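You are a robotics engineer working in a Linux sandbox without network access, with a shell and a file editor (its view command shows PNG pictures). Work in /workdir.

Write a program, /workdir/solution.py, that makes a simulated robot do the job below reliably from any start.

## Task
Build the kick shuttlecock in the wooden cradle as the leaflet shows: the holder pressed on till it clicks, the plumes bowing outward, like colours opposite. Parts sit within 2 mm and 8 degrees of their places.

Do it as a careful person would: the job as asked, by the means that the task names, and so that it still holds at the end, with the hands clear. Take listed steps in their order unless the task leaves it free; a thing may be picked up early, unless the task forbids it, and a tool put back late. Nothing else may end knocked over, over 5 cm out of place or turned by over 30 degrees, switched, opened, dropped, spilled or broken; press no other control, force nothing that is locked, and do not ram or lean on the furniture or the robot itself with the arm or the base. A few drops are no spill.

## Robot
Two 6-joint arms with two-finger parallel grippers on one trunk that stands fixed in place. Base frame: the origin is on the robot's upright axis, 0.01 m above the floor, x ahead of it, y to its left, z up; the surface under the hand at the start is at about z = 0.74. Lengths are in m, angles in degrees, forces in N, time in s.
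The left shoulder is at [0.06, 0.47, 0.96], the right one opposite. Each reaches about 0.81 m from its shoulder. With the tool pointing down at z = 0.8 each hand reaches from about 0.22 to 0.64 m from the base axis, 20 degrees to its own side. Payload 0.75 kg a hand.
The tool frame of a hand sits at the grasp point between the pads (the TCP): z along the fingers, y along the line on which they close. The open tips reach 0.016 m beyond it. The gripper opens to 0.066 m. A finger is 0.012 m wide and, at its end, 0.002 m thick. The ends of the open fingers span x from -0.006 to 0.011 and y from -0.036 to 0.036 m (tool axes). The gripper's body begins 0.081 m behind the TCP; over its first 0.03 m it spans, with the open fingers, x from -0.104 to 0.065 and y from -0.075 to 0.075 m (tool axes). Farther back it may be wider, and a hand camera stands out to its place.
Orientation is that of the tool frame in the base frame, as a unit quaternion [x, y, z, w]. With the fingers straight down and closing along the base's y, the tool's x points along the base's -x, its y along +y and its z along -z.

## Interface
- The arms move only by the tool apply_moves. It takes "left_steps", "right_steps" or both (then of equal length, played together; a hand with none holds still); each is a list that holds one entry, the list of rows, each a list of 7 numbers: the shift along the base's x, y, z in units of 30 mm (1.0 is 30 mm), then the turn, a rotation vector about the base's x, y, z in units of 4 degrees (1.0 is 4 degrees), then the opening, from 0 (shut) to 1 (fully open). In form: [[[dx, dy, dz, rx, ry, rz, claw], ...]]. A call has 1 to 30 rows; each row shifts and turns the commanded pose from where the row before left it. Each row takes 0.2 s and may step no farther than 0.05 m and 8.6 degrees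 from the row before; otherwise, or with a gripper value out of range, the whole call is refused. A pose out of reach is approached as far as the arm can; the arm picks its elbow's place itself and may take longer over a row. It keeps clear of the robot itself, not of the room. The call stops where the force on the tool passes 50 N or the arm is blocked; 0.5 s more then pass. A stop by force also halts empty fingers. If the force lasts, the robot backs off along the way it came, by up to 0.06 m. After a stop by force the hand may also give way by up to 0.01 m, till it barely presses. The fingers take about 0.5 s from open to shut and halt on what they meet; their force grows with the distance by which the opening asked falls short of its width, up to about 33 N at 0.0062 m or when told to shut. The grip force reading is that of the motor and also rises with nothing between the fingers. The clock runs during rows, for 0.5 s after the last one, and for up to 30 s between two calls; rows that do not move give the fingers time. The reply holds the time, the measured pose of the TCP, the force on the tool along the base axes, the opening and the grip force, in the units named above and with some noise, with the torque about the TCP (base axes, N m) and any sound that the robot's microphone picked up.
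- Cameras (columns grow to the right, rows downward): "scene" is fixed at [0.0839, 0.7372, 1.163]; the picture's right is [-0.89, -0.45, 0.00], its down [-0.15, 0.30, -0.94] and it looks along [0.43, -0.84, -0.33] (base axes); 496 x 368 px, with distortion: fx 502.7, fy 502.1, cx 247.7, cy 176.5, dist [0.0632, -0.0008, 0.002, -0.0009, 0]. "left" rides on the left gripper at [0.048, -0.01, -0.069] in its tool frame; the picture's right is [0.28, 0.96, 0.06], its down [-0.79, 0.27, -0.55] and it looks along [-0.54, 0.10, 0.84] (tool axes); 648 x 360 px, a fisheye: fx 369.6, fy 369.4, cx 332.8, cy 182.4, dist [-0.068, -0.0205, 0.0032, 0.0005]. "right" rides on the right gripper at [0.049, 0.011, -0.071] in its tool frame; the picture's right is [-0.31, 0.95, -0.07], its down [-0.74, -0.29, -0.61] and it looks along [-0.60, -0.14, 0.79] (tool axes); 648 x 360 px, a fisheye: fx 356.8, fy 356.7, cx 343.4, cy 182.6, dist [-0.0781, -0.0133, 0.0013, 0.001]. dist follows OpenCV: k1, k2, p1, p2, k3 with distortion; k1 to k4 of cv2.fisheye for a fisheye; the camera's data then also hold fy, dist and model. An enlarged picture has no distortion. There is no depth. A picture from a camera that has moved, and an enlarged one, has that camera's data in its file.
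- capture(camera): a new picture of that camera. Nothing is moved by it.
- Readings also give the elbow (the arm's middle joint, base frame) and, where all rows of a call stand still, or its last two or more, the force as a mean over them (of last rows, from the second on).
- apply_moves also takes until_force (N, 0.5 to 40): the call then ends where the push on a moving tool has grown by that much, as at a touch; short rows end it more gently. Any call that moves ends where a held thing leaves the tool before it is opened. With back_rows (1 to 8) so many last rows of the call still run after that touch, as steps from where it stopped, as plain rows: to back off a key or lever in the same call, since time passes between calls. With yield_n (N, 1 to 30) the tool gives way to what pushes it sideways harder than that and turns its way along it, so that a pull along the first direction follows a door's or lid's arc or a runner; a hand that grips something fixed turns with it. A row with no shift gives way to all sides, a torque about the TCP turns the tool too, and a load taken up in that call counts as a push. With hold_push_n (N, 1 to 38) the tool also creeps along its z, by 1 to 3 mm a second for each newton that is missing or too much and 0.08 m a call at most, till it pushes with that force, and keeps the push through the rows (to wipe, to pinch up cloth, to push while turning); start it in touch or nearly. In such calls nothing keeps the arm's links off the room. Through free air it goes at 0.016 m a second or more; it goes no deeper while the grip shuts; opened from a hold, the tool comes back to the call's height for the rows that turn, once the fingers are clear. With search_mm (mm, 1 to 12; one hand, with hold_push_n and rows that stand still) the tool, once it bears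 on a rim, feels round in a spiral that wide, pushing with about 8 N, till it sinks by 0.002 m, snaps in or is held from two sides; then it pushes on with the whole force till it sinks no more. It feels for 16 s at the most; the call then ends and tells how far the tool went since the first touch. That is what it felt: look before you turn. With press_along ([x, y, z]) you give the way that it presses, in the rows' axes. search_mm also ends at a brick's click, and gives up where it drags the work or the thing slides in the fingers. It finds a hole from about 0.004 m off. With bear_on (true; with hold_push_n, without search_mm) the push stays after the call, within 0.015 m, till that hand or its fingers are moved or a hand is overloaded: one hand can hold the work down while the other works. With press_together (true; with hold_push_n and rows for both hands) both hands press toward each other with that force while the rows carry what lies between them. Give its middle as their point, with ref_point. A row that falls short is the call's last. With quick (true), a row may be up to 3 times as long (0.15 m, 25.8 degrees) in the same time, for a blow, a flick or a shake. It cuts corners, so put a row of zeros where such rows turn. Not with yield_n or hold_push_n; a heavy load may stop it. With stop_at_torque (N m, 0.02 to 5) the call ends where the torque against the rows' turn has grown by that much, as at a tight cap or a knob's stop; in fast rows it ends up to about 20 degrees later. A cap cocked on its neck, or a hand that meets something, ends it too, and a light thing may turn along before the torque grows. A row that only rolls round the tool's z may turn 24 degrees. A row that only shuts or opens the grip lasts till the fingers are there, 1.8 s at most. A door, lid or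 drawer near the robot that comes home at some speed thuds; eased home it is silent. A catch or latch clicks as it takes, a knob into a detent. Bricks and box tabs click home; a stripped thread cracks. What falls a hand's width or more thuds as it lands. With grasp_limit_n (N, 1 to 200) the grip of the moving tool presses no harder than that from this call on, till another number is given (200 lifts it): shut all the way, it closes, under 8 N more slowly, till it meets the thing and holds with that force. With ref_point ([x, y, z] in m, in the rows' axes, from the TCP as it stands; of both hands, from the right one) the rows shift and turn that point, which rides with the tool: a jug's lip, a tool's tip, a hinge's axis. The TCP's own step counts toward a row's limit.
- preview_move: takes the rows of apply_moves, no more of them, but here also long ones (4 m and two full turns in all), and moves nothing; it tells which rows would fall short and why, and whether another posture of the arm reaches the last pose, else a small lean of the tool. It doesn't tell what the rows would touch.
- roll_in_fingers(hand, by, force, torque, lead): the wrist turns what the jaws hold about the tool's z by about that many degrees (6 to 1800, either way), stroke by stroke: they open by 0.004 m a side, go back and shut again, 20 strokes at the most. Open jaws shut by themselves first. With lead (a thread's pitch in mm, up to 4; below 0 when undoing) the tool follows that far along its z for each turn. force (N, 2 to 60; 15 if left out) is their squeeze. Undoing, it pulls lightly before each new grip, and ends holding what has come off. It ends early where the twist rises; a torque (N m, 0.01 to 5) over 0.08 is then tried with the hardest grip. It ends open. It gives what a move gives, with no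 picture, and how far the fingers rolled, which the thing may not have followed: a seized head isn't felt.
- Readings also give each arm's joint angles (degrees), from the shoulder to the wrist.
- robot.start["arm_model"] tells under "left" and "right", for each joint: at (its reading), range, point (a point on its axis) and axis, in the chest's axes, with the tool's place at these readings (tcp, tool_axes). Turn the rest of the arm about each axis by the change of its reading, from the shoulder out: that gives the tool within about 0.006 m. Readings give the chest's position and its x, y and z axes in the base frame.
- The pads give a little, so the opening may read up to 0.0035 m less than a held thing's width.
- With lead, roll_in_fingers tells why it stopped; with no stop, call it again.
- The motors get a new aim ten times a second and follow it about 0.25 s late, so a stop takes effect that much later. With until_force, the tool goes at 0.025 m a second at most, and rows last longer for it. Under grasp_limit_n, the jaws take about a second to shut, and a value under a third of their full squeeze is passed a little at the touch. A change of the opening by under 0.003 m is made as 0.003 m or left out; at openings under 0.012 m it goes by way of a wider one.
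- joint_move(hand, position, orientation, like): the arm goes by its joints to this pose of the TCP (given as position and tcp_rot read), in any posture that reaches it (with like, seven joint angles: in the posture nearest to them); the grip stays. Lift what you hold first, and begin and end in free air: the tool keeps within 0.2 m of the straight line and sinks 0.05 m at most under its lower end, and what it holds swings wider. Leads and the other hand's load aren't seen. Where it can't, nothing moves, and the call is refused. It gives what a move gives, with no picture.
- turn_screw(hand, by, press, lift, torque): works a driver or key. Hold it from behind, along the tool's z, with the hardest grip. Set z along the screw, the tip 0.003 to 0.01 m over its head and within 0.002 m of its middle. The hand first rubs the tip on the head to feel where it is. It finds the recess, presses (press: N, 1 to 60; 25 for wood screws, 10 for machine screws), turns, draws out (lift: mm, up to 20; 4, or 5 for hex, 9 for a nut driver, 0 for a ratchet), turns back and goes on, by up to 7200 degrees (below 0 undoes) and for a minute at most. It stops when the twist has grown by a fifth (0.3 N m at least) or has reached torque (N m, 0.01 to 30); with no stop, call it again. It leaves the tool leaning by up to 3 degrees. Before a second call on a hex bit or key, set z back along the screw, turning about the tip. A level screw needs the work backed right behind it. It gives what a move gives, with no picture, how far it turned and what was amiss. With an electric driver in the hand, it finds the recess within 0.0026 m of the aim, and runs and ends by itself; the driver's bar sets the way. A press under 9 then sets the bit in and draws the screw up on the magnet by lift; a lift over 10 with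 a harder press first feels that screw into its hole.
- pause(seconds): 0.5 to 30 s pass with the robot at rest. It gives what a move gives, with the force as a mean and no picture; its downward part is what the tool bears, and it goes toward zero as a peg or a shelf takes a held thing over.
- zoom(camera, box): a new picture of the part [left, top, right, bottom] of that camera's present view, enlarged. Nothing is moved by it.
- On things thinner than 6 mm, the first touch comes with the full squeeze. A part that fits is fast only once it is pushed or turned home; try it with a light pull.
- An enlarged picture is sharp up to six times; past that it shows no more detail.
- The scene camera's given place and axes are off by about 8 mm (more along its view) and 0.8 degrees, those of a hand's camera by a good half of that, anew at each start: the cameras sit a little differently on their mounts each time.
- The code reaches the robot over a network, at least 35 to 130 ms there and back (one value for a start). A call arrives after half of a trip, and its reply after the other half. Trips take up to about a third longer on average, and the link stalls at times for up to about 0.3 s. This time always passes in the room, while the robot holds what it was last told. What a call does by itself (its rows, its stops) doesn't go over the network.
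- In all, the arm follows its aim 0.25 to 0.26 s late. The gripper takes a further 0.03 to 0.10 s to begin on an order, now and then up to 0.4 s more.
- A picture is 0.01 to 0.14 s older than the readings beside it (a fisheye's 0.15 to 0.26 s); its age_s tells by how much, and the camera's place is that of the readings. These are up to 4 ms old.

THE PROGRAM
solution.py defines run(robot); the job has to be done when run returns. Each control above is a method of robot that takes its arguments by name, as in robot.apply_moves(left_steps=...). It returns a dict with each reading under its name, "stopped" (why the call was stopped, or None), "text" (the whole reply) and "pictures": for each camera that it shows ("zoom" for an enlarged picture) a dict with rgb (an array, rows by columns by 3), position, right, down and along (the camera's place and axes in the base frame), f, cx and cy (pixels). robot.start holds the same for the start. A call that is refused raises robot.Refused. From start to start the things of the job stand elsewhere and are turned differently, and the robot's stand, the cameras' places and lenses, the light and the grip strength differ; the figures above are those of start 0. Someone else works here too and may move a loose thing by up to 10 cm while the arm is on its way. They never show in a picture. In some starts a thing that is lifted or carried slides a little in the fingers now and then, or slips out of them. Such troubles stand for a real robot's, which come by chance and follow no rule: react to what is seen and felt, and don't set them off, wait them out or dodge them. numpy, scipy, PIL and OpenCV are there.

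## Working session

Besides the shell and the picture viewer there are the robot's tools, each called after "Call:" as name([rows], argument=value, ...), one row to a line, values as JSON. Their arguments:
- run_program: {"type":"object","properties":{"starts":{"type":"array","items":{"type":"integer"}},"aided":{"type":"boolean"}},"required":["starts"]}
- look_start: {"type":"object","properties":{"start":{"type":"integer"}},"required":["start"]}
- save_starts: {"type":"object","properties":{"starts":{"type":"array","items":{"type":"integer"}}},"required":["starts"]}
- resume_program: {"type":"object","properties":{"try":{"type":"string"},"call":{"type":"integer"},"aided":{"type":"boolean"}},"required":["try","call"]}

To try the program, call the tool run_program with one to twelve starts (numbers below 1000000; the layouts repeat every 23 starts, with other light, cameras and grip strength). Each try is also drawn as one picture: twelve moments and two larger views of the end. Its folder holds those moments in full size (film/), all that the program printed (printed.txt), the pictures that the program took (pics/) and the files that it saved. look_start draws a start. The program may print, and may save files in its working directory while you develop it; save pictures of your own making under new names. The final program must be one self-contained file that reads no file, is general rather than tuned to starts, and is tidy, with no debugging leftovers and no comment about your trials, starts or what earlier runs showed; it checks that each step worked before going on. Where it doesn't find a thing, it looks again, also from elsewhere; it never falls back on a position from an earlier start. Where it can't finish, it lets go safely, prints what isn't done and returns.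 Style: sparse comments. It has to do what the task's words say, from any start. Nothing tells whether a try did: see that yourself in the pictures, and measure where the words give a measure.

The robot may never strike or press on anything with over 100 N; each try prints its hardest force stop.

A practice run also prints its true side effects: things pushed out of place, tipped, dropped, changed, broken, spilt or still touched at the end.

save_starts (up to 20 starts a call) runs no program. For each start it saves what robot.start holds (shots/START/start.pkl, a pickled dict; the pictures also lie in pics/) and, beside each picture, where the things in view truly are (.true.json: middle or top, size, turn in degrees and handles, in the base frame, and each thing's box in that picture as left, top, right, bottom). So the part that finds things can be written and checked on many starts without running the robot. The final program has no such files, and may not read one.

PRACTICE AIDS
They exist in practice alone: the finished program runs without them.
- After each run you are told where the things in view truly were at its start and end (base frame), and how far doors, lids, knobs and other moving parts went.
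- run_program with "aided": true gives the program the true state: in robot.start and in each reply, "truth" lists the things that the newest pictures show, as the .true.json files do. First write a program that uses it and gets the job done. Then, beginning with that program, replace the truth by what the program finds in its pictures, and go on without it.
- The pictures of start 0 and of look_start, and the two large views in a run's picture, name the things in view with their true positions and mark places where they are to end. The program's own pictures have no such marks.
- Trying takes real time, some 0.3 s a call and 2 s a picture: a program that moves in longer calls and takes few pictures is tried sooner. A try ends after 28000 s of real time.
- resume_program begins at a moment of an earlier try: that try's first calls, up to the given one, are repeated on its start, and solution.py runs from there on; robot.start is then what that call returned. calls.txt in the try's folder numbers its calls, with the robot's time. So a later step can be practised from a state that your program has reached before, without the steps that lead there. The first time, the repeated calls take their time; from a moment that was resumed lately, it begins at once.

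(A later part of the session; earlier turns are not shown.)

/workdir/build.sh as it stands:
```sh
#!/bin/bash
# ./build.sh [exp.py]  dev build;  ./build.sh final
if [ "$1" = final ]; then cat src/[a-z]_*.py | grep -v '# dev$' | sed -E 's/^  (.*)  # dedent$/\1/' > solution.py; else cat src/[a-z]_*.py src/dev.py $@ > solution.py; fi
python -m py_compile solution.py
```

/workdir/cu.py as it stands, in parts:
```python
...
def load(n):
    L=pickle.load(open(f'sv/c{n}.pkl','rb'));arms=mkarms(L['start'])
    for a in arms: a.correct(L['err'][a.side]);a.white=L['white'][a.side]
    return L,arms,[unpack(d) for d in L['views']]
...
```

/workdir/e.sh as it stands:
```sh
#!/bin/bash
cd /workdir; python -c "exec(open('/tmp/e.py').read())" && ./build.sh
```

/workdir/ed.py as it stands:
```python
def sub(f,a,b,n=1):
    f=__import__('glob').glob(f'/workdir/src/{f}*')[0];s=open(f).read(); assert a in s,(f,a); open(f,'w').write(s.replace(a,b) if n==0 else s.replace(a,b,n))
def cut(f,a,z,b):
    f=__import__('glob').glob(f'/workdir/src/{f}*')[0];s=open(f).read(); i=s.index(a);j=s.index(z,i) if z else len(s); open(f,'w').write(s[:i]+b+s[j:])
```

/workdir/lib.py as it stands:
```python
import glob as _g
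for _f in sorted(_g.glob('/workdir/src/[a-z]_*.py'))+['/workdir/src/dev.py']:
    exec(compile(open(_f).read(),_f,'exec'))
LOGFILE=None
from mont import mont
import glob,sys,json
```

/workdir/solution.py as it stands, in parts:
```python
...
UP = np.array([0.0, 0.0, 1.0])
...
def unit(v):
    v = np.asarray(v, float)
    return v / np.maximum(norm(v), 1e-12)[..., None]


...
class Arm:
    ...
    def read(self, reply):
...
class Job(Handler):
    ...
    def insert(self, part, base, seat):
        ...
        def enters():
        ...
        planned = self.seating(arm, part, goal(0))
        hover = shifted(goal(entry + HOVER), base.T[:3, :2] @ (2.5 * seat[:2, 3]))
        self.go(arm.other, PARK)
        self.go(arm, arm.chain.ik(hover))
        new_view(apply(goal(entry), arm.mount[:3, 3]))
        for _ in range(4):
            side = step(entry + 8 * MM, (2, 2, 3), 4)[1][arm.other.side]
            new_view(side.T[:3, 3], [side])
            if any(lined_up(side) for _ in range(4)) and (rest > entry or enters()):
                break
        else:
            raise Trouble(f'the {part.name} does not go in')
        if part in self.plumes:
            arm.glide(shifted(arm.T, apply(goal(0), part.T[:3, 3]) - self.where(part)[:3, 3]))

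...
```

View /tmp/m.png

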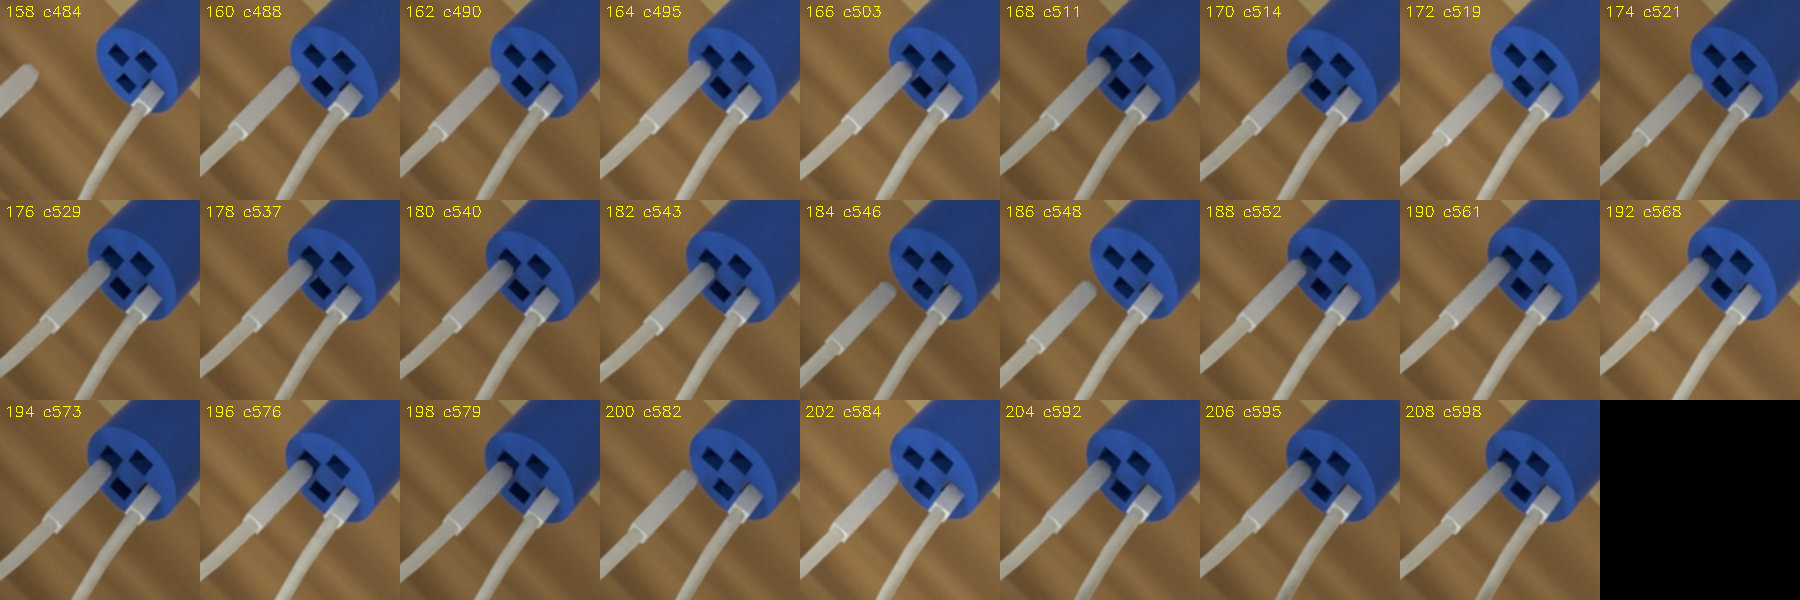

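```bash
cd /workdir; cmp solution.py old/final_054.py && echo final-in-place; cat > t95.py <<'E'
exec(open('cu.py').read())
import re
rows=[]
for run in sys.argv[1:]:
  for r in sorted(glob.glob(f'runs/{run}_start*')):
    txt=open(r+'/log.txt').read()
    for blk in txt.split('] insert ')[1:]:
        name=blk.split()[0];blk=re.split('CHECKPOINT|TROUBLE',blk)[0];ks=[int(k) for k in re.findall(r'#(\d+)',blk)]
        if len(ks)<2: continue
        S=pickle.load(open(f'{r}/s{ks[1]:03d}.pkl','rb'));V=S['views']
        if len(V)<3: continue
        m=S['parts'][0]['T'][:3,3]+.05*UP;a=V[0];b=[v for v in V[1:] if v['side']==a['side']][0]
        ang=np.degrees(np.arccos(min(abs(unit(a['T'][:3,3]-m)@unit(b['T'][:3,3]-m)),1)))
        rows.append((r[5:],name,ks[1],ang,len(ks)))
for kind,sel in (('plume',lambda n:n in('pink','green')),('other',lambda n:n not in('pink','green'))):
    A=np.array([x[3:] for x in rows if sel(x[1])])
    for lo,hi in ((0,15),(15,30),(30,45),(45,60),(60,91)):
        k=(A[:,0]>=lo)&(A[:,0]<hi);print(kind,lo,hi,k.sum(),A[k,1].mean().round(1) if k.any() else '',(A[k,1]>8).sum())
print([(x[0],x[1],x[2],round(x[3]),x[4]) for x in rows if x[3]<25])
E
OMP_NUM_THREADS=1 python t95.py 050 051 052 053
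```

```text
final-in-place
plume 0 15 0  0
plume 15 30 8 5.2 0
plume 30 45 45 5.4 3
plume 45 60 40 5.6 3
plume 60 91 65 6.8 17
other 0 15 15 5.5 1
other 15 30 34 6.0 6
other 30 45 42 5.1 3
other 45 60 47 5.7 5
other 60 91 68 5.4 4
[('050_start210', 'pink', 78, 20, 5), ('050_start56', 'steel', 25, 14, 4), ('050_start59', 'steel', 27, 11, 5), ('050_start59', 'red', 38, 11, 4), ('050_start59', 'yellow', 48, 10, 5), ('050_start59', 'feather', 60, 17, 6), ('050_start61', 'steel', 23, 21, 4), ('050_start61', 'feather', 55, 0, 6), ('050_start62', 'steel', 20, 20, 4), ('050_start63', 'steel', 21, 15, 4), ('050_start65', 'steel', 22, 22, 4), ('050_start65', 'yellow', 42, 19, 5), ('051_start51', 'red', 30, 23, 4), ('051_start66', 'yellow', 48, 0, 4), ('051_start66', 'feather', 58, 5, 6), ('051_start67', 'feather', 130, 13, 18), ('051_start79', 'yellow', 47, 25, 4), ('051_start82', 'red', 39, 21, 4), ('051_start82', 'yellow', 60, 17, 4), ('051_start82', 'feather', 71, 22, 5), ('052_start47', 'steel', 20, 22, 10), ('052_start47', 'red', 36, 22, 4), ('052_start48', 'feather', 52, 17, 5), ('052_start55', 'red', 38, 20, 4), ('052_start55', 'yellow', 48, 21, 4), ('052_start86', 'steel', 20, 13, 4), ('052_start90', 'steel', 19, 21, 5), ('052_start90', 'red', 30, 0, 4), ('052_start90', 'pink', 77, 21, 6), ('053_start105', 'red', 43, 10, 4), ('053_start105', 'yellow', 53, 10, 4), ('053_start84', 'red', 32, 15, 4), ('053_start85', 'steel', 23, 8, 4), ('053_start87', 'steel', 21, 0, 4), ('053_start87', 'feather', 52, 0, 6)]
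```

```bash
cd /workdir; for f in runs/0{39,41,45,47,49,50,51,52,53}_start*/log.txt; do awk -v f=${f:5:12} '/\] pick /{p=$3" "$4} /NOTE/ && (/left the tool/||/thud/){print f,p,$3,substr($0,index($0,"row"),60)}' $f; done; echo; cat runs/0{45,50,51,52,53}_start*/log.txt | grep TROUBLE | sed -E 's/^\[[0-9]+\] TROUBLE //; s/(pink|green) //; s/(red|yellow) //; s/stopped in row [0-9]+ \([a-z]+ hand\): //; s/; the commanded.*one / /; s/(left|right) //; s/build>(mount>)?//' | sort | uniq -c | sort -rn | cut -c1-130; ls exp
```

```text
039_start18/ rubber foot 1818.1 row 9 (left hand): the held thing left the tool; the command
039_start18/ rubber foot 2348.4 row 3 (left hand): the held thing left the tool; the command
047_start43/ feather holder 1238.0 [1788]   NOTE 1238.0 None thud
050_start56/ green plume 281.3 [529]   NOTE 281.3 None thud
050_start59/ green plume 1127.8 row 5 (right hand): the held thing left the tool; the comman
051_start51/ green plume 837.0 row 27 (left hand): the held thing left the tool; the comman
051_start66/ green plume 1029.0 [1357]   NOTE 1029.0 None thud
051_start67/ feather holder 622.5 [880]   NOTE 622.5 None thud
051_start67/ feather holder 2533.9 row 6 (left hand): the arm was blocked (hand on the other ar

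     19 the plume is not to be seen mount
      6 the feather holder is not in its place release
      4 the feather holder is not where it was expected take>close_on
      4 the disc is not in its place release
      4 the arm was stopped: the arm was blocked (hand on the other arm) withdraw>free_hands>put_down>go>swing>play
      3 the plume is not where it was expected take>close_on
      3 the plume is not where it was expected regrasp>hand_over>close_on
      3 the feather holder is not where it was expected regrasp>hand_over>check_hold
      3 the feather holder does not go in insert
      2 the plume is not where it was expected insert>enters>step>measure
      2 the plume is not in its place release
      2 the plume does not go in insert
      2 the feather holder is not where it was expected free_hands>check_hold
      2 the arm was stopped: the held thing left the tool regrasp>hand_over>go>swing>play
      1 the rubber foot is not where it was expected take>close_on
      1 the plume is not where it was expected make_room>lift>check_hold
      1 the plume is not where it was expected lift>check_hold
      1 the plume is not where it was expected insert>step>measure
      1 the feather holder is not where it was expected regrasp>hand_over>close_on
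      1 the arm was stopped: the arm was blocked insert>step>settle>glide>play
      1 the arm was stopped: the arm was blocked (hand on the other arm) regrasp>hand_over>check_hold>watch>spread>go>swing>play
      1 row 1 steps farther than a row can; nothing moved lift>glide>play>call>call>_answer
      1 no hand can take the plume to its place take
brisk.py
e1.py
e2.py
e3.py
e4.py
e5.py
e6.py
far_plume.py
fric.py
r26.py
servo.py
survey.py
upto_holder.py
```

```bash
cd /workdir; cat > /tmp/e.py <<'E'
from ed import *
sub('h_', """(rest > entry or enters()):
                break
""", """(rest > entry or enters()):
                break
            arm.other.failures.append(arm.other.T)
""")
E
./e.sh; ./build.sh final; diff solution.py old/final_054.py; cp solution.py old/final_055.py; rm -rf old/src_055; cp -r src old/src_055
```

```text
1904d1903
<             arm.other.failures.append(arm.other.T)
```

Call:
run_program(starts=[114,279,113,119,125,128,109,97,106,103])

```text
start 114: the program ran to its end; ended at 1382 s after 756 calls; force stops 0; side effects: none; picture: runs/055_start114/film.png
truly, at the start (base frame, m): rubber foot middle [0.226, -0.251, 0.768], turned -163.0 degrees; steel washer middle [0.484, -0.018, 0.774], turned 90.0 degrees; red disc middle [0.555, -0.031, 0.774], turned 78.0 degrees; yellow disc middle [0.413, -0.007, 0.774], turned -94.0 degrees; pink plume middle [0.584, -0.248, 0.76], turned -51.0 degrees; green plume middle [0.365, -0.164, 0.768], turned -77.0 degrees; pink plume middle [0.432, -0.224, 0.76], turned -114.0 degrees; green plume middle [0.584, -0.387, 0.754], turned 171.0 degrees; feather holder middle [0.303, -0.01, 0.768], turned 146.0 degrees; peg board middle [0.49, -0.02, 0.767], turned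 -100.0 degrees; feather block middle [0.419, -0.27, 0.766], turned 77.0 degrees; tension disc middle [0.543, 0.109, 0.774], turned 72.0 degrees; tension disc middle [0.561, 0.167, 0.774], turned 72.0 degrees; tension buffer middle [0.606, 0.09, 0.768], turned 72.0 degrees; folded red t-shirt middle [0.443, -0.568, 0.786], turned -102.0 degrees; folded red t-shirt middle [0.447, -0.565, 0.765], turned -105.0 degrees
truly, at the end (base frame, m): rubber foot middle [0.436, -0.156, 0.78], turned -73.0 degrees; steel washer middle [0.437, -0.156, 0.778], turned 15.0 degrees; red disc middle [0.437, -0.156, 0.78], turned 142.0 degrees; yellow disc middle [0.437, -0.155, 0.783], turned -109.0 degrees; pink plume middle [0.44, -0.125, 0.858], turned 77.0 degrees; green plume middle [0.467, -0.162, 0.858], turned -13.0 degrees; pink plume middle [0.426, -0.186, 0.858], turned -103.0 degrees; green plume middle [0.405, -0.153, 0.858], turned 167.0 degrees; feather holder middle [0.436, -0.156, 0.797], turned 167.0 degrees; folded red t-shirt middle [0.443, -0.568, 0.786], turned -102.0 degrees; folded red t-shirt middle [0.447, -0.565, 0.765], turned -105.0 degrees; feather block middle [0.419, -0.27, 0.766], turned 77.0 degrees
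The shuttlecock is built.

start 279: the program ran to its end; ended at 1804 s after 883 calls; force stops 0; side effects: none; picture: runs/055_start279/film.png
truly, at the start (base frame, m): rubber foot middle [0.605, 0.056, 0.771], turned 151.0 degrees; steel washer middle [0.525, 0.198, 0.777], turned 40.0 degrees; red disc middle [0.584, 0.155, 0.778], turned -127.0 degrees; yellow disc middle [0.467, 0.243, 0.778], turned 36.0 degrees; pink plume middle [0.41, -0.059, 0.763], turned 68.0 degrees; green plume middle [0.655, -0.04, 0.763], turned -11.0 degrees; pink plume middle [0.307, 0.043, 0.763], turned 81.0 degrees; green plume middle [0.531, 0.031, 0.771], turned 43.0 degrees; feather holder middle [0.314, -0.025, 0.771], turned -96.0 degrees; peg board middle [0.53, 0.195, 0.77], turned -127.0 degrees; feather block middle [0.477, -0.024, 0.769], turned -103.0 degrees; tension disc middle [0.597, 0.294, 0.777], turned 60.0 degrees; folded red t-shirt middle [0.502, -0.322, 0.789], turned -102.0 degrees; tension buffer middle [0.655, 0.261, 0.772], turned 60.0 degrees; folded red t-shirt middle [0.506, -0.318, 0.768], turned -105.0 degrees; tension disc middle [0.627, 0.347, 0.777], turned 60.0 degrees
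truly, at the end (base frame, m): rubber foot middle [0.493, 0.091, 0.783], turned -132.0 degrees; steel washer middle [0.493, 0.09, 0.781], turned 25.0 degrees; red disc middle [0.493, 0.091, 0.784], turned -111.0 degrees; yellow disc middle [0.493, 0.091, 0.787], turned 84.0 degrees; pink plume middle [0.491, 0.059, 0.863], turned -102.0 degrees; green plume middle [0.462, 0.098, 0.863], turned 168.0 degrees; pink plume middle [0.496, 0.123, 0.863], turned 78.0 degrees; green plume middle [0.525, 0.087, 0.863], turned -12.0 degrees; feather holder middle [0.493, 0.091, 0.801], turned -102.0 degrees; folded red t-shirt middle [0.502, -0.322, 0.789], turned -102.0 degrees; folded red t-shirt middle [0.506, -0.318, 0.768], turned -105.0 degrees; tension disc middle [0.627, 0.347, 0.777], turned 60.0 degrees; tension disc middle [0.597, 0.294, 0.777], turned 60.0 degrees
Trouble: the green plume is not where it was expected
Trouble: the green plume has turned in the fingers
The shuttlecock is built.

start 113: the program ran to its end; ended at 1176 s after 611 calls; force stops 0; side effects: none; picture: runs/055_start113/film.png
truly, at the start (base frame, m): rubber foot middle [0.428, 0.012, 0.771], turned 42.0 degrees; steel washer middle [0.473, -0.09, 0.777], turned 84.0 degrees; red disc middle [0.402, -0.098, 0.777], turned -71.0 degrees; yellow disc middle [0.543, -0.081, 0.777], turned -92.0 degrees; pink plume middle [0.571, -0.291, 0.763], turned -69.0 degrees; green plume middle [0.641, -0.308, 0.763], turned 65.0 degrees; pink plume middle [0.41, -0.182, 0.763], turned -62.0 degrees; green plume middle [0.665, -0.187, 0.763], turned 37.0 degrees; feather holder middle [0.251, -0.309, 0.771], turned -41.0 degrees; feather block middle [0.412,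 -0.345, 0.769], turned 82.0 degrees; peg board middle [0.479, -0.088, 0.77], turned -83.0 degrees; tension disc middle [0.56, 0.033, 0.779], turned 66.0 degrees; tension disc middle [0.588, 0.094, 0.779], turned 66.0 degrees; folded red t-shirt middle [0.501, -0.625, 0.789], turned -99.0 degrees; folded red t-shirt middle [0.505, -0.621, 0.768], turned -101.0 degrees; tension buffer middle [0.628, 0.002, 0.773], turned 66.0 degrees
truly, at the end (base frame, m): rubber foot middle [0.471, -0.212, 0.783], turned -32.0 degrees; steel washer middle [0.471, -0.212, 0.781], turned 87.0 degrees; red disc middle [0.471, -0.212, 0.783], turned -43.0 degrees; yellow disc middle [0.471, -0.212, 0.786], turned -137.0 degrees; pink plume middle [0.466, -0.243, 0.86], turned -99.0 degrees; green plume middle [0.502, -0.214, 0.86], turned -9.0 degrees; pink plume middle [0.479, -0.183, 0.86], turned 81.0 degrees; green plume middle [0.441, -0.206, 0.86], turned 171.0 degrees; feather holder middle [0.471, -0.212, 0.8], turned -9.0 degrees; feather block middle [0.412, -0.345, 0.769], turned 82.0 degrees; folded red t-shirt middle [0.501, -0.625, 0.789], turned -99.0 degrees; folded red t-shirt middle [0.505, -0.621, 0.768], turned -101.0 degrees; thread spool middle [0.681, 0.528, 0.788], turned 130.0 degrees
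The shuttlecock is built.

start 119: the program ran to its end; ended at 1185 s after 619 calls; force stops 0; side effects: none; picture: runs/055_start119/film.png
truly, at the start (base frame, m): rubber foot middle [0.452, 0.09, 0.767], turned 102.0 degrees; steel washer middle [0.515, -0.004, 0.773], turned 50.0 degrees; red disc middle [0.586, -0.026, 0.774], turned -86.0 degrees; yellow disc middle [0.444, 0.015, 0.774], turned 61.0 degrees; pink plume middle [0.324, -0.008, 0.758], turned -44.0 degrees; green plume middle [0.345, 0.175, 0.758], turned -16.0 degrees; pink plume middle [0.497, -0.02, 0.763], turned 15.0 degrees; green plume middle [0.587, -0.042, 0.763], turned 32.0 degrees; feather holder middle [0.374, 0.053, 0.767], turned 7.0 degrees; feather block middle [0.409, -0.21, 0.784], turned -117.0 degrees; tension disc middle [0.486, 0.195, 0.773], turned 41.0 degrees; tension buffer middle [0.53, 0.143, 0.767], turned 41.0 degrees; tension disc middle [0.533, 0.236, 0.773], turned 41.0 degrees; thread guide middle [0.578, 0.088, 0.791], turned 41.0 degrees; parts board middle [0.557, 0.16, 0.766], turned -139.0 degrees; brass pillar middle [0.578, 0.184, 0.777], turned 41.0 degrees
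truly, at the end (base frame, m): rubber foot middle [0.408, -0.061, 0.779], turned 43.0 degrees; red disc middle [0.408, -0.061, 0.78], turned -39.0 degrees; yellow disc middle [0.408, -0.061, 0.783], turned 144.0 degrees; pink plume middle [0.415, -0.03, 0.86], turned 77.0 degrees; green plume middle [0.44, -0.064, 0.86], turned -13.0 degrees; pink plume middle [0.402, -0.093, 0.86], turned -103.0 degrees; green plume middle [0.377, -0.05, 0.86], turned 167.0 degrees; feather holder middle [0.408, -0.061, 0.797], turned 77.0 degrees; folded red t-shirt middle [0.411, -0.474, 0.784], turned -103.0 degrees; folded red t-shirt middle [0.415, -0.471, 0.764], turned -105.0 degrees; feather block middle [0.409, -0.21, 0.784], turned -117.0 degrees; tension disc middle [0.533, 0.236, 0.773], turned 41.0 degrees
The shuttlecock is built.

start 125: the program ran to its end; ended at 1516 s after 763 calls; force stops 0; side effects: the hand isn't clear of kick feather; picture: runs/055_start125/film.png
truly, at the start (base frame, m): rubber foot middle [0.322, 0.13, 0.766], turned -163.0 degrees; steel washer middle [0.515, 0.135, 0.772], turned -93.0 degrees; red disc middle [0.443, 0.122, 0.772], turned 104.0 degrees; yellow disc middle [0.587, 0.15, 0.772], turned 108.0 degrees; pink plume middle [0.31, 0.006, 0.757], turned -163.0 degrees; green plume middle [0.576, -0.025, 0.757], turned 95.0 degrees; pink plume middle [0.512, -0.174, 0.757], turned -101.0 degrees; green plume middle [0.53, -0.01, 0.757], turned 83.0 degrees; feather holder middle [0.404, -0.044, 0.766], turned -122.0 degrees; tension disc middle [0.501, 0.229, 0.773], turned 99.0 degrees; peg board middle [0.521, 0.136, 0.765], turned -79.0 degrees; tension disc middle [0.49, 0.295, 0.773],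 turned 99.0 degrees; tension buffer middle [0.573, 0.241, 0.767], turned 99.0 degrees; brass pillar middle [0.562, 0.307, 0.776], turned 99.0 degrees; parts board middle [0.572, 0.275, 0.766], turned -81.0 degrees; thread guide middle [0.65, 0.254, 0.792], turned 99.0 degrees
truly, at the end (base frame, m): rubber foot middle [0.478, 0.003, 0.778], turned 124.0 degrees; steel washer middle [0.478, 0.003, 0.776], turned -136.0 degrees; red disc middle [0.478, 0.003, 0.778], turned 59.0 degrees; yellow disc middle [0.479, 0.004, 0.781], turned 88.0 degrees; pink plume middle [0.471, 0.034, 0.857], turned 103.0 degrees; green plume middle [0.315, 0.113, 0.757], turned 160.0 degrees; pink plume middle [0.487, -0.027, 0.857], turned -77.0 degrees; green plume middle [0.53, -0.01, 0.757], turned 80.0 degrees; feather holder middle [0.479, 0.003, 0.796], turned -77.0 degrees; tension disc middle [0.501, 0.229, 0.773], turned 99.0 degrees; tension disc middle [0.49, 0.295, 0.773], turned 99.0 degrees; peg board middle [0.521, 0.14, 0.765], turned -80.0 degrees; tension buffer middle [0.573, 0.241, 0.767], turned 99.0 degrees; parts board middle [0.572, 0.275, 0.766], turned -81.0 degrees; brass pillar middle [0.562, 0.307, 0.776], turned 99.0 degrees; thread guide middle [0.65, 0.254, 0.792], turned 99.0 degrees
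Trouble: the left arm was stopped: out of reach
Trouble: the left arm was stopped: out of reach
Trouble: the left arm was stopped: out of reach
Trouble: the left arm was stopped: out of reach
Trouble: the left arm was stopped: out of reach
Trouble: the left arm was stopped: out of reach
Trouble: the left arm was stopped: out of reach
Trouble: the left arm was stopped: out of reach
Trouble: the left arm was stopped: out of reach
Trouble: the left arm was stopped: out of reach
Trouble: the left arm was stopped: out of reach
Trouble: the left arm was stopped: out of reach
Trouble: the left arm was stopped: out of reach
Trouble: the left arm was stopped: out of reach
Not done: the hands are not clear.
Not done: green plume, green plume

start 128: the program ran to its end; ended at 1382 s after 749 calls; force stops 0; side effects: none; picture: runs/055_start128/film.png
truly, at the start (base frame, m): rubber foot middle [0.648, 0.093, 0.761], turned 148.0 degrees; steel washer middle [0.493, 0.182, 0.767], turned -63.0 degrees; red disc middle [0.424, 0.171, 0.767], turned -73.0 degrees; yellow disc middle [0.562, 0.193, 0.767], turned -95.0 degrees; pink plume middle [0.323, -0.095, 0.753], turned 164.0 degrees; green plume middle [0.492, -0.117, 0.753], turned 60.0 degrees; pink plume middle [0.394, 0.048, 0.763], turned -82.0 degrees; green plume middle [0.55, 0.038, 0.761], turned 39.0 degrees; feather holder middle [0.289, 0.122, 0.761], turned 97.0 degrees; tension disc middle [0.531, 0.291, 0.769], turned 99.0 degrees; tension disc middle [0.521, 0.356, 0.769], turned 99.0 degrees; peg board middle [0.499, 0.183, 0.76], turned -81.0 degrees; feather block middle [0.488, -0.076, 0.759], turned -89.0 degrees; brass pillar middle [0.592, 0.367, 0.772], turned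 99.0 degrees; tension buffer middle [0.602, 0.302, 0.762], turned 99.0 degrees; parts board middle [0.602, 0.335, 0.761], turned -81.0 degrees
truly, at the end (base frame, m): rubber foot middle [0.476, 0.038, 0.772], turned -179.0 degrees; steel washer middle [0.477, 0.038, 0.77], turned -59.0 degrees; red disc middle [0.477, 0.038, 0.773], turned -27.0 degrees; yellow disc middle [0.476, 0.038, 0.775], turned -91.0 degrees; pink plume middle [0.48, 0.008, 0.847], turned -87.0 degrees; green plume middle [0.446, 0.036, 0.847], turned -177.0 degrees; pink plume middle [0.471, 0.068, 0.847], turned 93.0 degrees; green plume middle [0.506, 0.036, 0.847], turned 3.0 degrees; feather holder middle [0.476, 0.038, 0.789], turned -177.0 degrees; tension disc middle [0.521, 0.356, 0.769], turned 99.0 degrees; folded red t-shirt middle [0.584, -0.359, 0.779], turned -88.0 degrees; brass pillar middle [0.592, 0.367, 0.772], turned 99.0 degrees; tension disc middle [0.531, 0.291, 0.769], turned 99.0 degrees; folded red t-shirt middle [0.587, -0.355, 0.758], turned -90.0 degrees; parts board middle [0.602, 0.335, 0.761], turned -81.0 degrees; tension buffer middle [0.602, 0.302, 0.762], turned 99.0 degrees
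The shuttlecock is built.

start 109: the program ran to its end; ended at 1245 s after 637 calls; force stops 0; side effects: none; picture: runs/055_start109/film.png
truly, at the start (base frame, m): rubber foot middle [0.47, 0.095, 0.773], turned -154.0 degrees; steel washer middle [0.445, -0.044, 0.779], turned 97.0 degrees; red disc middle [0.519, -0.051, 0.78], turned 79.0 degrees; yellow disc middle [0.371, -0.037, 0.78], turned 98.0 degrees; pink plume middle [0.334, -0.221, 0.777], turned 38.0 degrees; green plume middle [0.611, -0.099, 0.765], turned 171.0 degrees; pink plume middle [0.435, -0.165, 0.766], turned 12.0 degrees; green plume middle [0.632, -0.288, 0.765], turned 158.0 degrees; feather holder middle [0.417, -0.098, 0.773], turned 35.0 degrees; peg board middle [0.452, -0.044, 0.772], turned -95.0 degrees; tension disc middle [0.562, 0.055, 0.779], turned 71.0 degrees; feather block middle [0.434, -0.278, 0.771], turned -90.0 degrees; tension disc middle [0.582, 0.112, 0.779], turned 71.0 degrees; tension buffer middle [0.624, 0.034, 0.773], turned 71.0 degrees; brass pillar middle [0.644, 0.09, 0.783], turned 71.0 degrees; parts board middle [0.639, 0.06, 0.772], turned -109.0 degrees
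truly, at the end (base frame, m): rubber foot middle [0.492, -0.152, 0.786], turned 116.0 degrees; steel washer middle [0.492, -0.153, 0.784], turned 101.0 degrees; red disc middle [0.492, -0.152, 0.786], turned 37.0 degrees; yellow disc middle [0.492, -0.152, 0.789], turned 131.0 degrees; pink plume middle [0.486, -0.184, 0.867], turned -100.0 degrees; green plume middle [0.461, -0.143, 0.866], turned 170.0 degrees; pink plume middle [0.495, -0.12, 0.867], turned 80.0 degrees; green plume middle [0.524, -0.159, 0.867], turned -10.0 degrees; feather holder middle [0.492, -0.152, 0.804], turned -10.0 degrees; folded red t-shirt middle [0.515, -0.564, 0.791], turned -100.0 degrees; folded red t-shirt middle [0.518, -0.561, 0.77], turned -103.0 degrees; feather block middle [0.434, -0.278, 0.771], turned -90.0 degrees
The shuttlecock is built.

start 97: the program ran to its end; ended at 1139 s after 613 calls; force stops 0; side effects: none; picture: runs/055_start97/film.png
truly, at the start (base frame, m): rubber foot middle [0.573, 0.013, 0.762], turned -77.0 degrees; steel washer middle [0.447, 0.185, 0.768], turned -91.0 degrees; red disc middle [0.52, 0.169, 0.768], turned 78.0 degrees; yellow disc middle [0.374, 0.2, 0.768], turned 101.0 degrees; pink plume middle [0.311, 0.007, 0.753], turned -60.0 degrees; green plume middle [0.672, 0.116, 0.753], turned -153.0 degrees; pink plume middle [0.405, 0.019, 0.76], turned -120.0 degrees; green plume middle [0.536, -0.147, 0.753], turned -91.0 degrees; feather holder middle [0.287, -0.105, 0.761], turned -130.0 degrees; feather block middle [0.473, -0.062, 0.759], turned -95.0 degrees; peg board middle [0.453, 0.183, 0.76], turned -102.0 degrees; tension disc middle [0.525, 0.304, 0.767], turned 66.0 degrees;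 folded red t-shirt middle [0.542, -0.353, 0.779], turned -93.0 degrees; folded red t-shirt middle [0.545, -0.349, 0.758], turned -96.0 degrees; tension buffer middle [0.587, 0.276, 0.762], turned 66.0 degrees; tension disc middle [0.551, 0.362, 0.767], turned 66.0 degrees
truly, at the end (base frame, m): rubber foot middle [0.473, 0.053, 0.774], turned -50.0 degrees; steel washer middle [0.474, 0.053, 0.772], turned -137.0 degrees; red disc middle [0.473, 0.053, 0.774], turned 45.0 degrees; yellow disc middle [0.473, 0.053, 0.777], turned 160.0 degrees; pink plume middle [0.479, 0.085, 0.855], turned 84.0 degrees; green plume middle [0.506, 0.054, 0.855], turned -6.0 degrees; pink plume middle [0.469, 0.021, 0.855], turned -96.0 degrees; green plume middle [0.441, 0.061, 0.855], turned 174.0 degrees; feather holder middle [0.473, 0.053, 0.792], turned -96.0 degrees; folded red t-shirt middle [0.542, -0.353, 0.779], turned -93.0 degrees; tension disc middle [0.551, 0.362, 0.767], turned 66.0 degrees; folded red t-shirt middle [0.545, -0.349, 0.758], turned -96.0 degrees; tension disc middle [0.525, 0.304, 0.767], turned 66.0 degrees; brass pillar middle [0.613, 0.333, 0.772], turned 66.0 degrees
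The shuttlecock is built.

start 106: the program ran to its end; ended at 1491 s after 760 calls; force stops 1, the hardest at 50 N; side effects: none; picture: runs/055_start106/film.png
truly, at the start (base frame, m): rubber foot middle [0.362, 0.102, 0.769], turned -118.0 degrees; steel washer middle [0.542, 0.052, 0.775], turned -82.0 degrees; red disc middle [0.47, 0.059, 0.776], turned 93.0 degrees; yellow disc middle [0.613, 0.042, 0.776], turned 73.0 degrees; pink plume middle [0.646, -0.212, 0.761], turned 114.0 degrees; green plume middle [0.423, -0.074, 0.761], turned -36.0 degrees; pink plume middle [0.434, -0.249, 0.761], turned 53.0 degrees; green plume middle [0.656, -0.102, 0.761], turned 91.0 degrees; feather holder middle [0.284, -0.216, 0.769], turned -138.0 degrees; tension disc middle [0.534, 0.179, 0.777], turned 70.0 degrees; peg board middle [0.547, 0.051, 0.768], turned -97.0 degrees; tension disc middle [0.556, 0.241, 0.777], turned 70.0 degrees; tension buffer middle [0.601, 0.155, 0.77], turned 70.0 degrees; feather block middle [0.501, -0.21, 0.767], turned -94.0 degrees; parts board middle [0.617, 0.184, 0.769], turned -110.0 degrees; brass pillar middle [0.624, 0.217, 0.78], turned 70.0 degrees
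truly, at the end (base frame, m): rubber foot middle [0.484, -0.08, 0.781], turned -89.0 degrees; steel washer middle [0.484, -0.08, 0.779], turned -157.0 degrees; red disc middle [0.484, -0.079, 0.782], turned 122.0 degrees; yellow disc middle [0.484, -0.079, 0.784], turned 56.0 degrees; pink plume middle [0.484, -0.111, 0.859], turned -95.0 degrees; green plume middle [0.515, -0.085, 0.859], turned -5.0 degrees; pink plume middle [0.484, -0.049, 0.859], turned 85.0 degrees; green plume middle [0.453, -0.078, 0.859], turned 174.0 degrees; feather holder middle [0.484, -0.08, 0.799], turned -5.0 degrees; folded red t-shirt middle [0.558, -0.485, 0.787], turned -93.0 degrees; folded red t-shirt middle [0.561, -0.481, 0.766], turned -95.0 degrees; spool seat middle [0.554, 0.627, 0.761], turned 45.0 degrees; tension disc middle [0.556, 0.241, 0.777], turned 70.0 degrees
Trouble: the right arm was stopped: stopped in row 2 (right hand): the force on the tool passed its limit at 50 N (the readings are from after the stop); the commanded pose is now the measured one
The shuttlecock is built.

start 103: the program ran to its end; ended at 1375 s after 723 calls; force stops 0; side effects: none; picture: runs/055_start103/film.png
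truly, at the start (base frame, m): rubber foot middle [0.653, 0.178, 0.765], turned 92.0 degrees; steel washer middle [0.486, 0.217, 0.771], turned -78.0 degrees; red disc middle [0.413, 0.225, 0.771], turned 79.0 degrees; yellow disc middle [0.559, 0.207, 0.771], turned -94.0 degrees; pink plume middle [0.319, 0.053, 0.754], turned -48.0 degrees; green plume middle [0.499, -0.019, 0.788], turned -60.0 degrees; pink plume middle [0.368, 0.082, 0.756], turned 138.0 degrees; green plume middle [0.609, 0.1, 0.754], turned 106.0 degrees; feather holder middle [0.303, 0.16, 0.764], turned -175.0 degrees; feather block middle [0.543, -0.035, 0.782], turned -75.0 degrees; peg board middle [0.492, 0.216, 0.763], turned -97.0 degrees; tension disc middle [0.561, 0.382, 0.772], turned 134.0 degrees; tension disc middle [0.607, 0.333, 0.772], turned 134.0 degrees; brass pillar middle [0.614, 0.432, 0.775], turned 134.0 degrees; parts board middle [0.641, 0.412, 0.764], turned -46.0 degrees; tension buffer middle [0.661, 0.383, 0.765], turned 134.0 degrees
truly, at the end (base frame, m): rubber foot middle [0.512, 0.111, 0.777], turned 125.0 degrees; red disc middle [0.512, 0.111, 0.777], turned 48.0 degrees; yellow disc middle [0.512, 0.111, 0.78], turned -98.0 degrees; pink plume middle [0.516, 0.08, 0.856], turned -79.0 degrees; green plume middle [0.543, 0.121, 0.856], turned 11.0 degrees; pink plume middle [0.51, 0.143, 0.856], turned 101.0 degrees; green plume middle [0.481, 0.101, 0.856], turned -169.0 degrees; feather holder middle [0.512, 0.111, 0.794], turned 101.0 degrees; tension disc middle [0.561, 0.382, 0.772], turned 134.0 degrees; brass pillar middle [0.614, 0.432, 0.775], turned 134.0 degrees; tension disc middle [0.607, 0.333, 0.772], turned 134.0 degrees; parts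 board middle [0.641, 0.412, 0.764], turned -46.0 degrees; brass thumb nut middle [0.673, 0.485, 0.768], turned 134.0 degrees
Trouble: the green plume is not where it was expected
The shuttlecock is built.
```

```bash
cd /workdir && ls runs/055_start125 && cat runs/055_start125/printed.txt | head -40 && wc -l runs/055_start125/calls.txt && wc -l src/*.py && diff solution.py old/final_055.py && echo same
```

```text
calls.txt
film
film.png
pics
printed.txt
solution.py
Trouble: the left arm was stopped: out of reach
Trouble: the left arm was stopped: out of reach
Trouble: the left arm was stopped: out of reach
Trouble: the left arm was stopped: out of reach
Trouble: the left arm was stopped: out of reach
Trouble: the left arm was stopped: out of reach
Trouble: the left arm was stopped: out of reach
Trouble: the left arm was stopped: out of reach
Trouble: the left arm was stopped: out of reach
Trouble: the left arm was stopped: out of reach
Trouble: the left arm was stopped: out of reach
Trouble: the left arm was stopped: out of reach
Trouble: the left arm was stopped: out of reach
Trouble: the left arm was stopped: out of reach
Not done: the hands are not clear.
Not done: green plume, green plume
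763 runs/055_start125/calls.txt
   172 src/a_geom.py
   375 src/b_arm.py
   117 src/c_shape.py
   195 src/d_fit.py
   120 src/dev.py
   270 src/e_find.py
   122 src/f_room.py
   196 src/g_plan.py
   625 src/h_job.py
  2192 total
same
```

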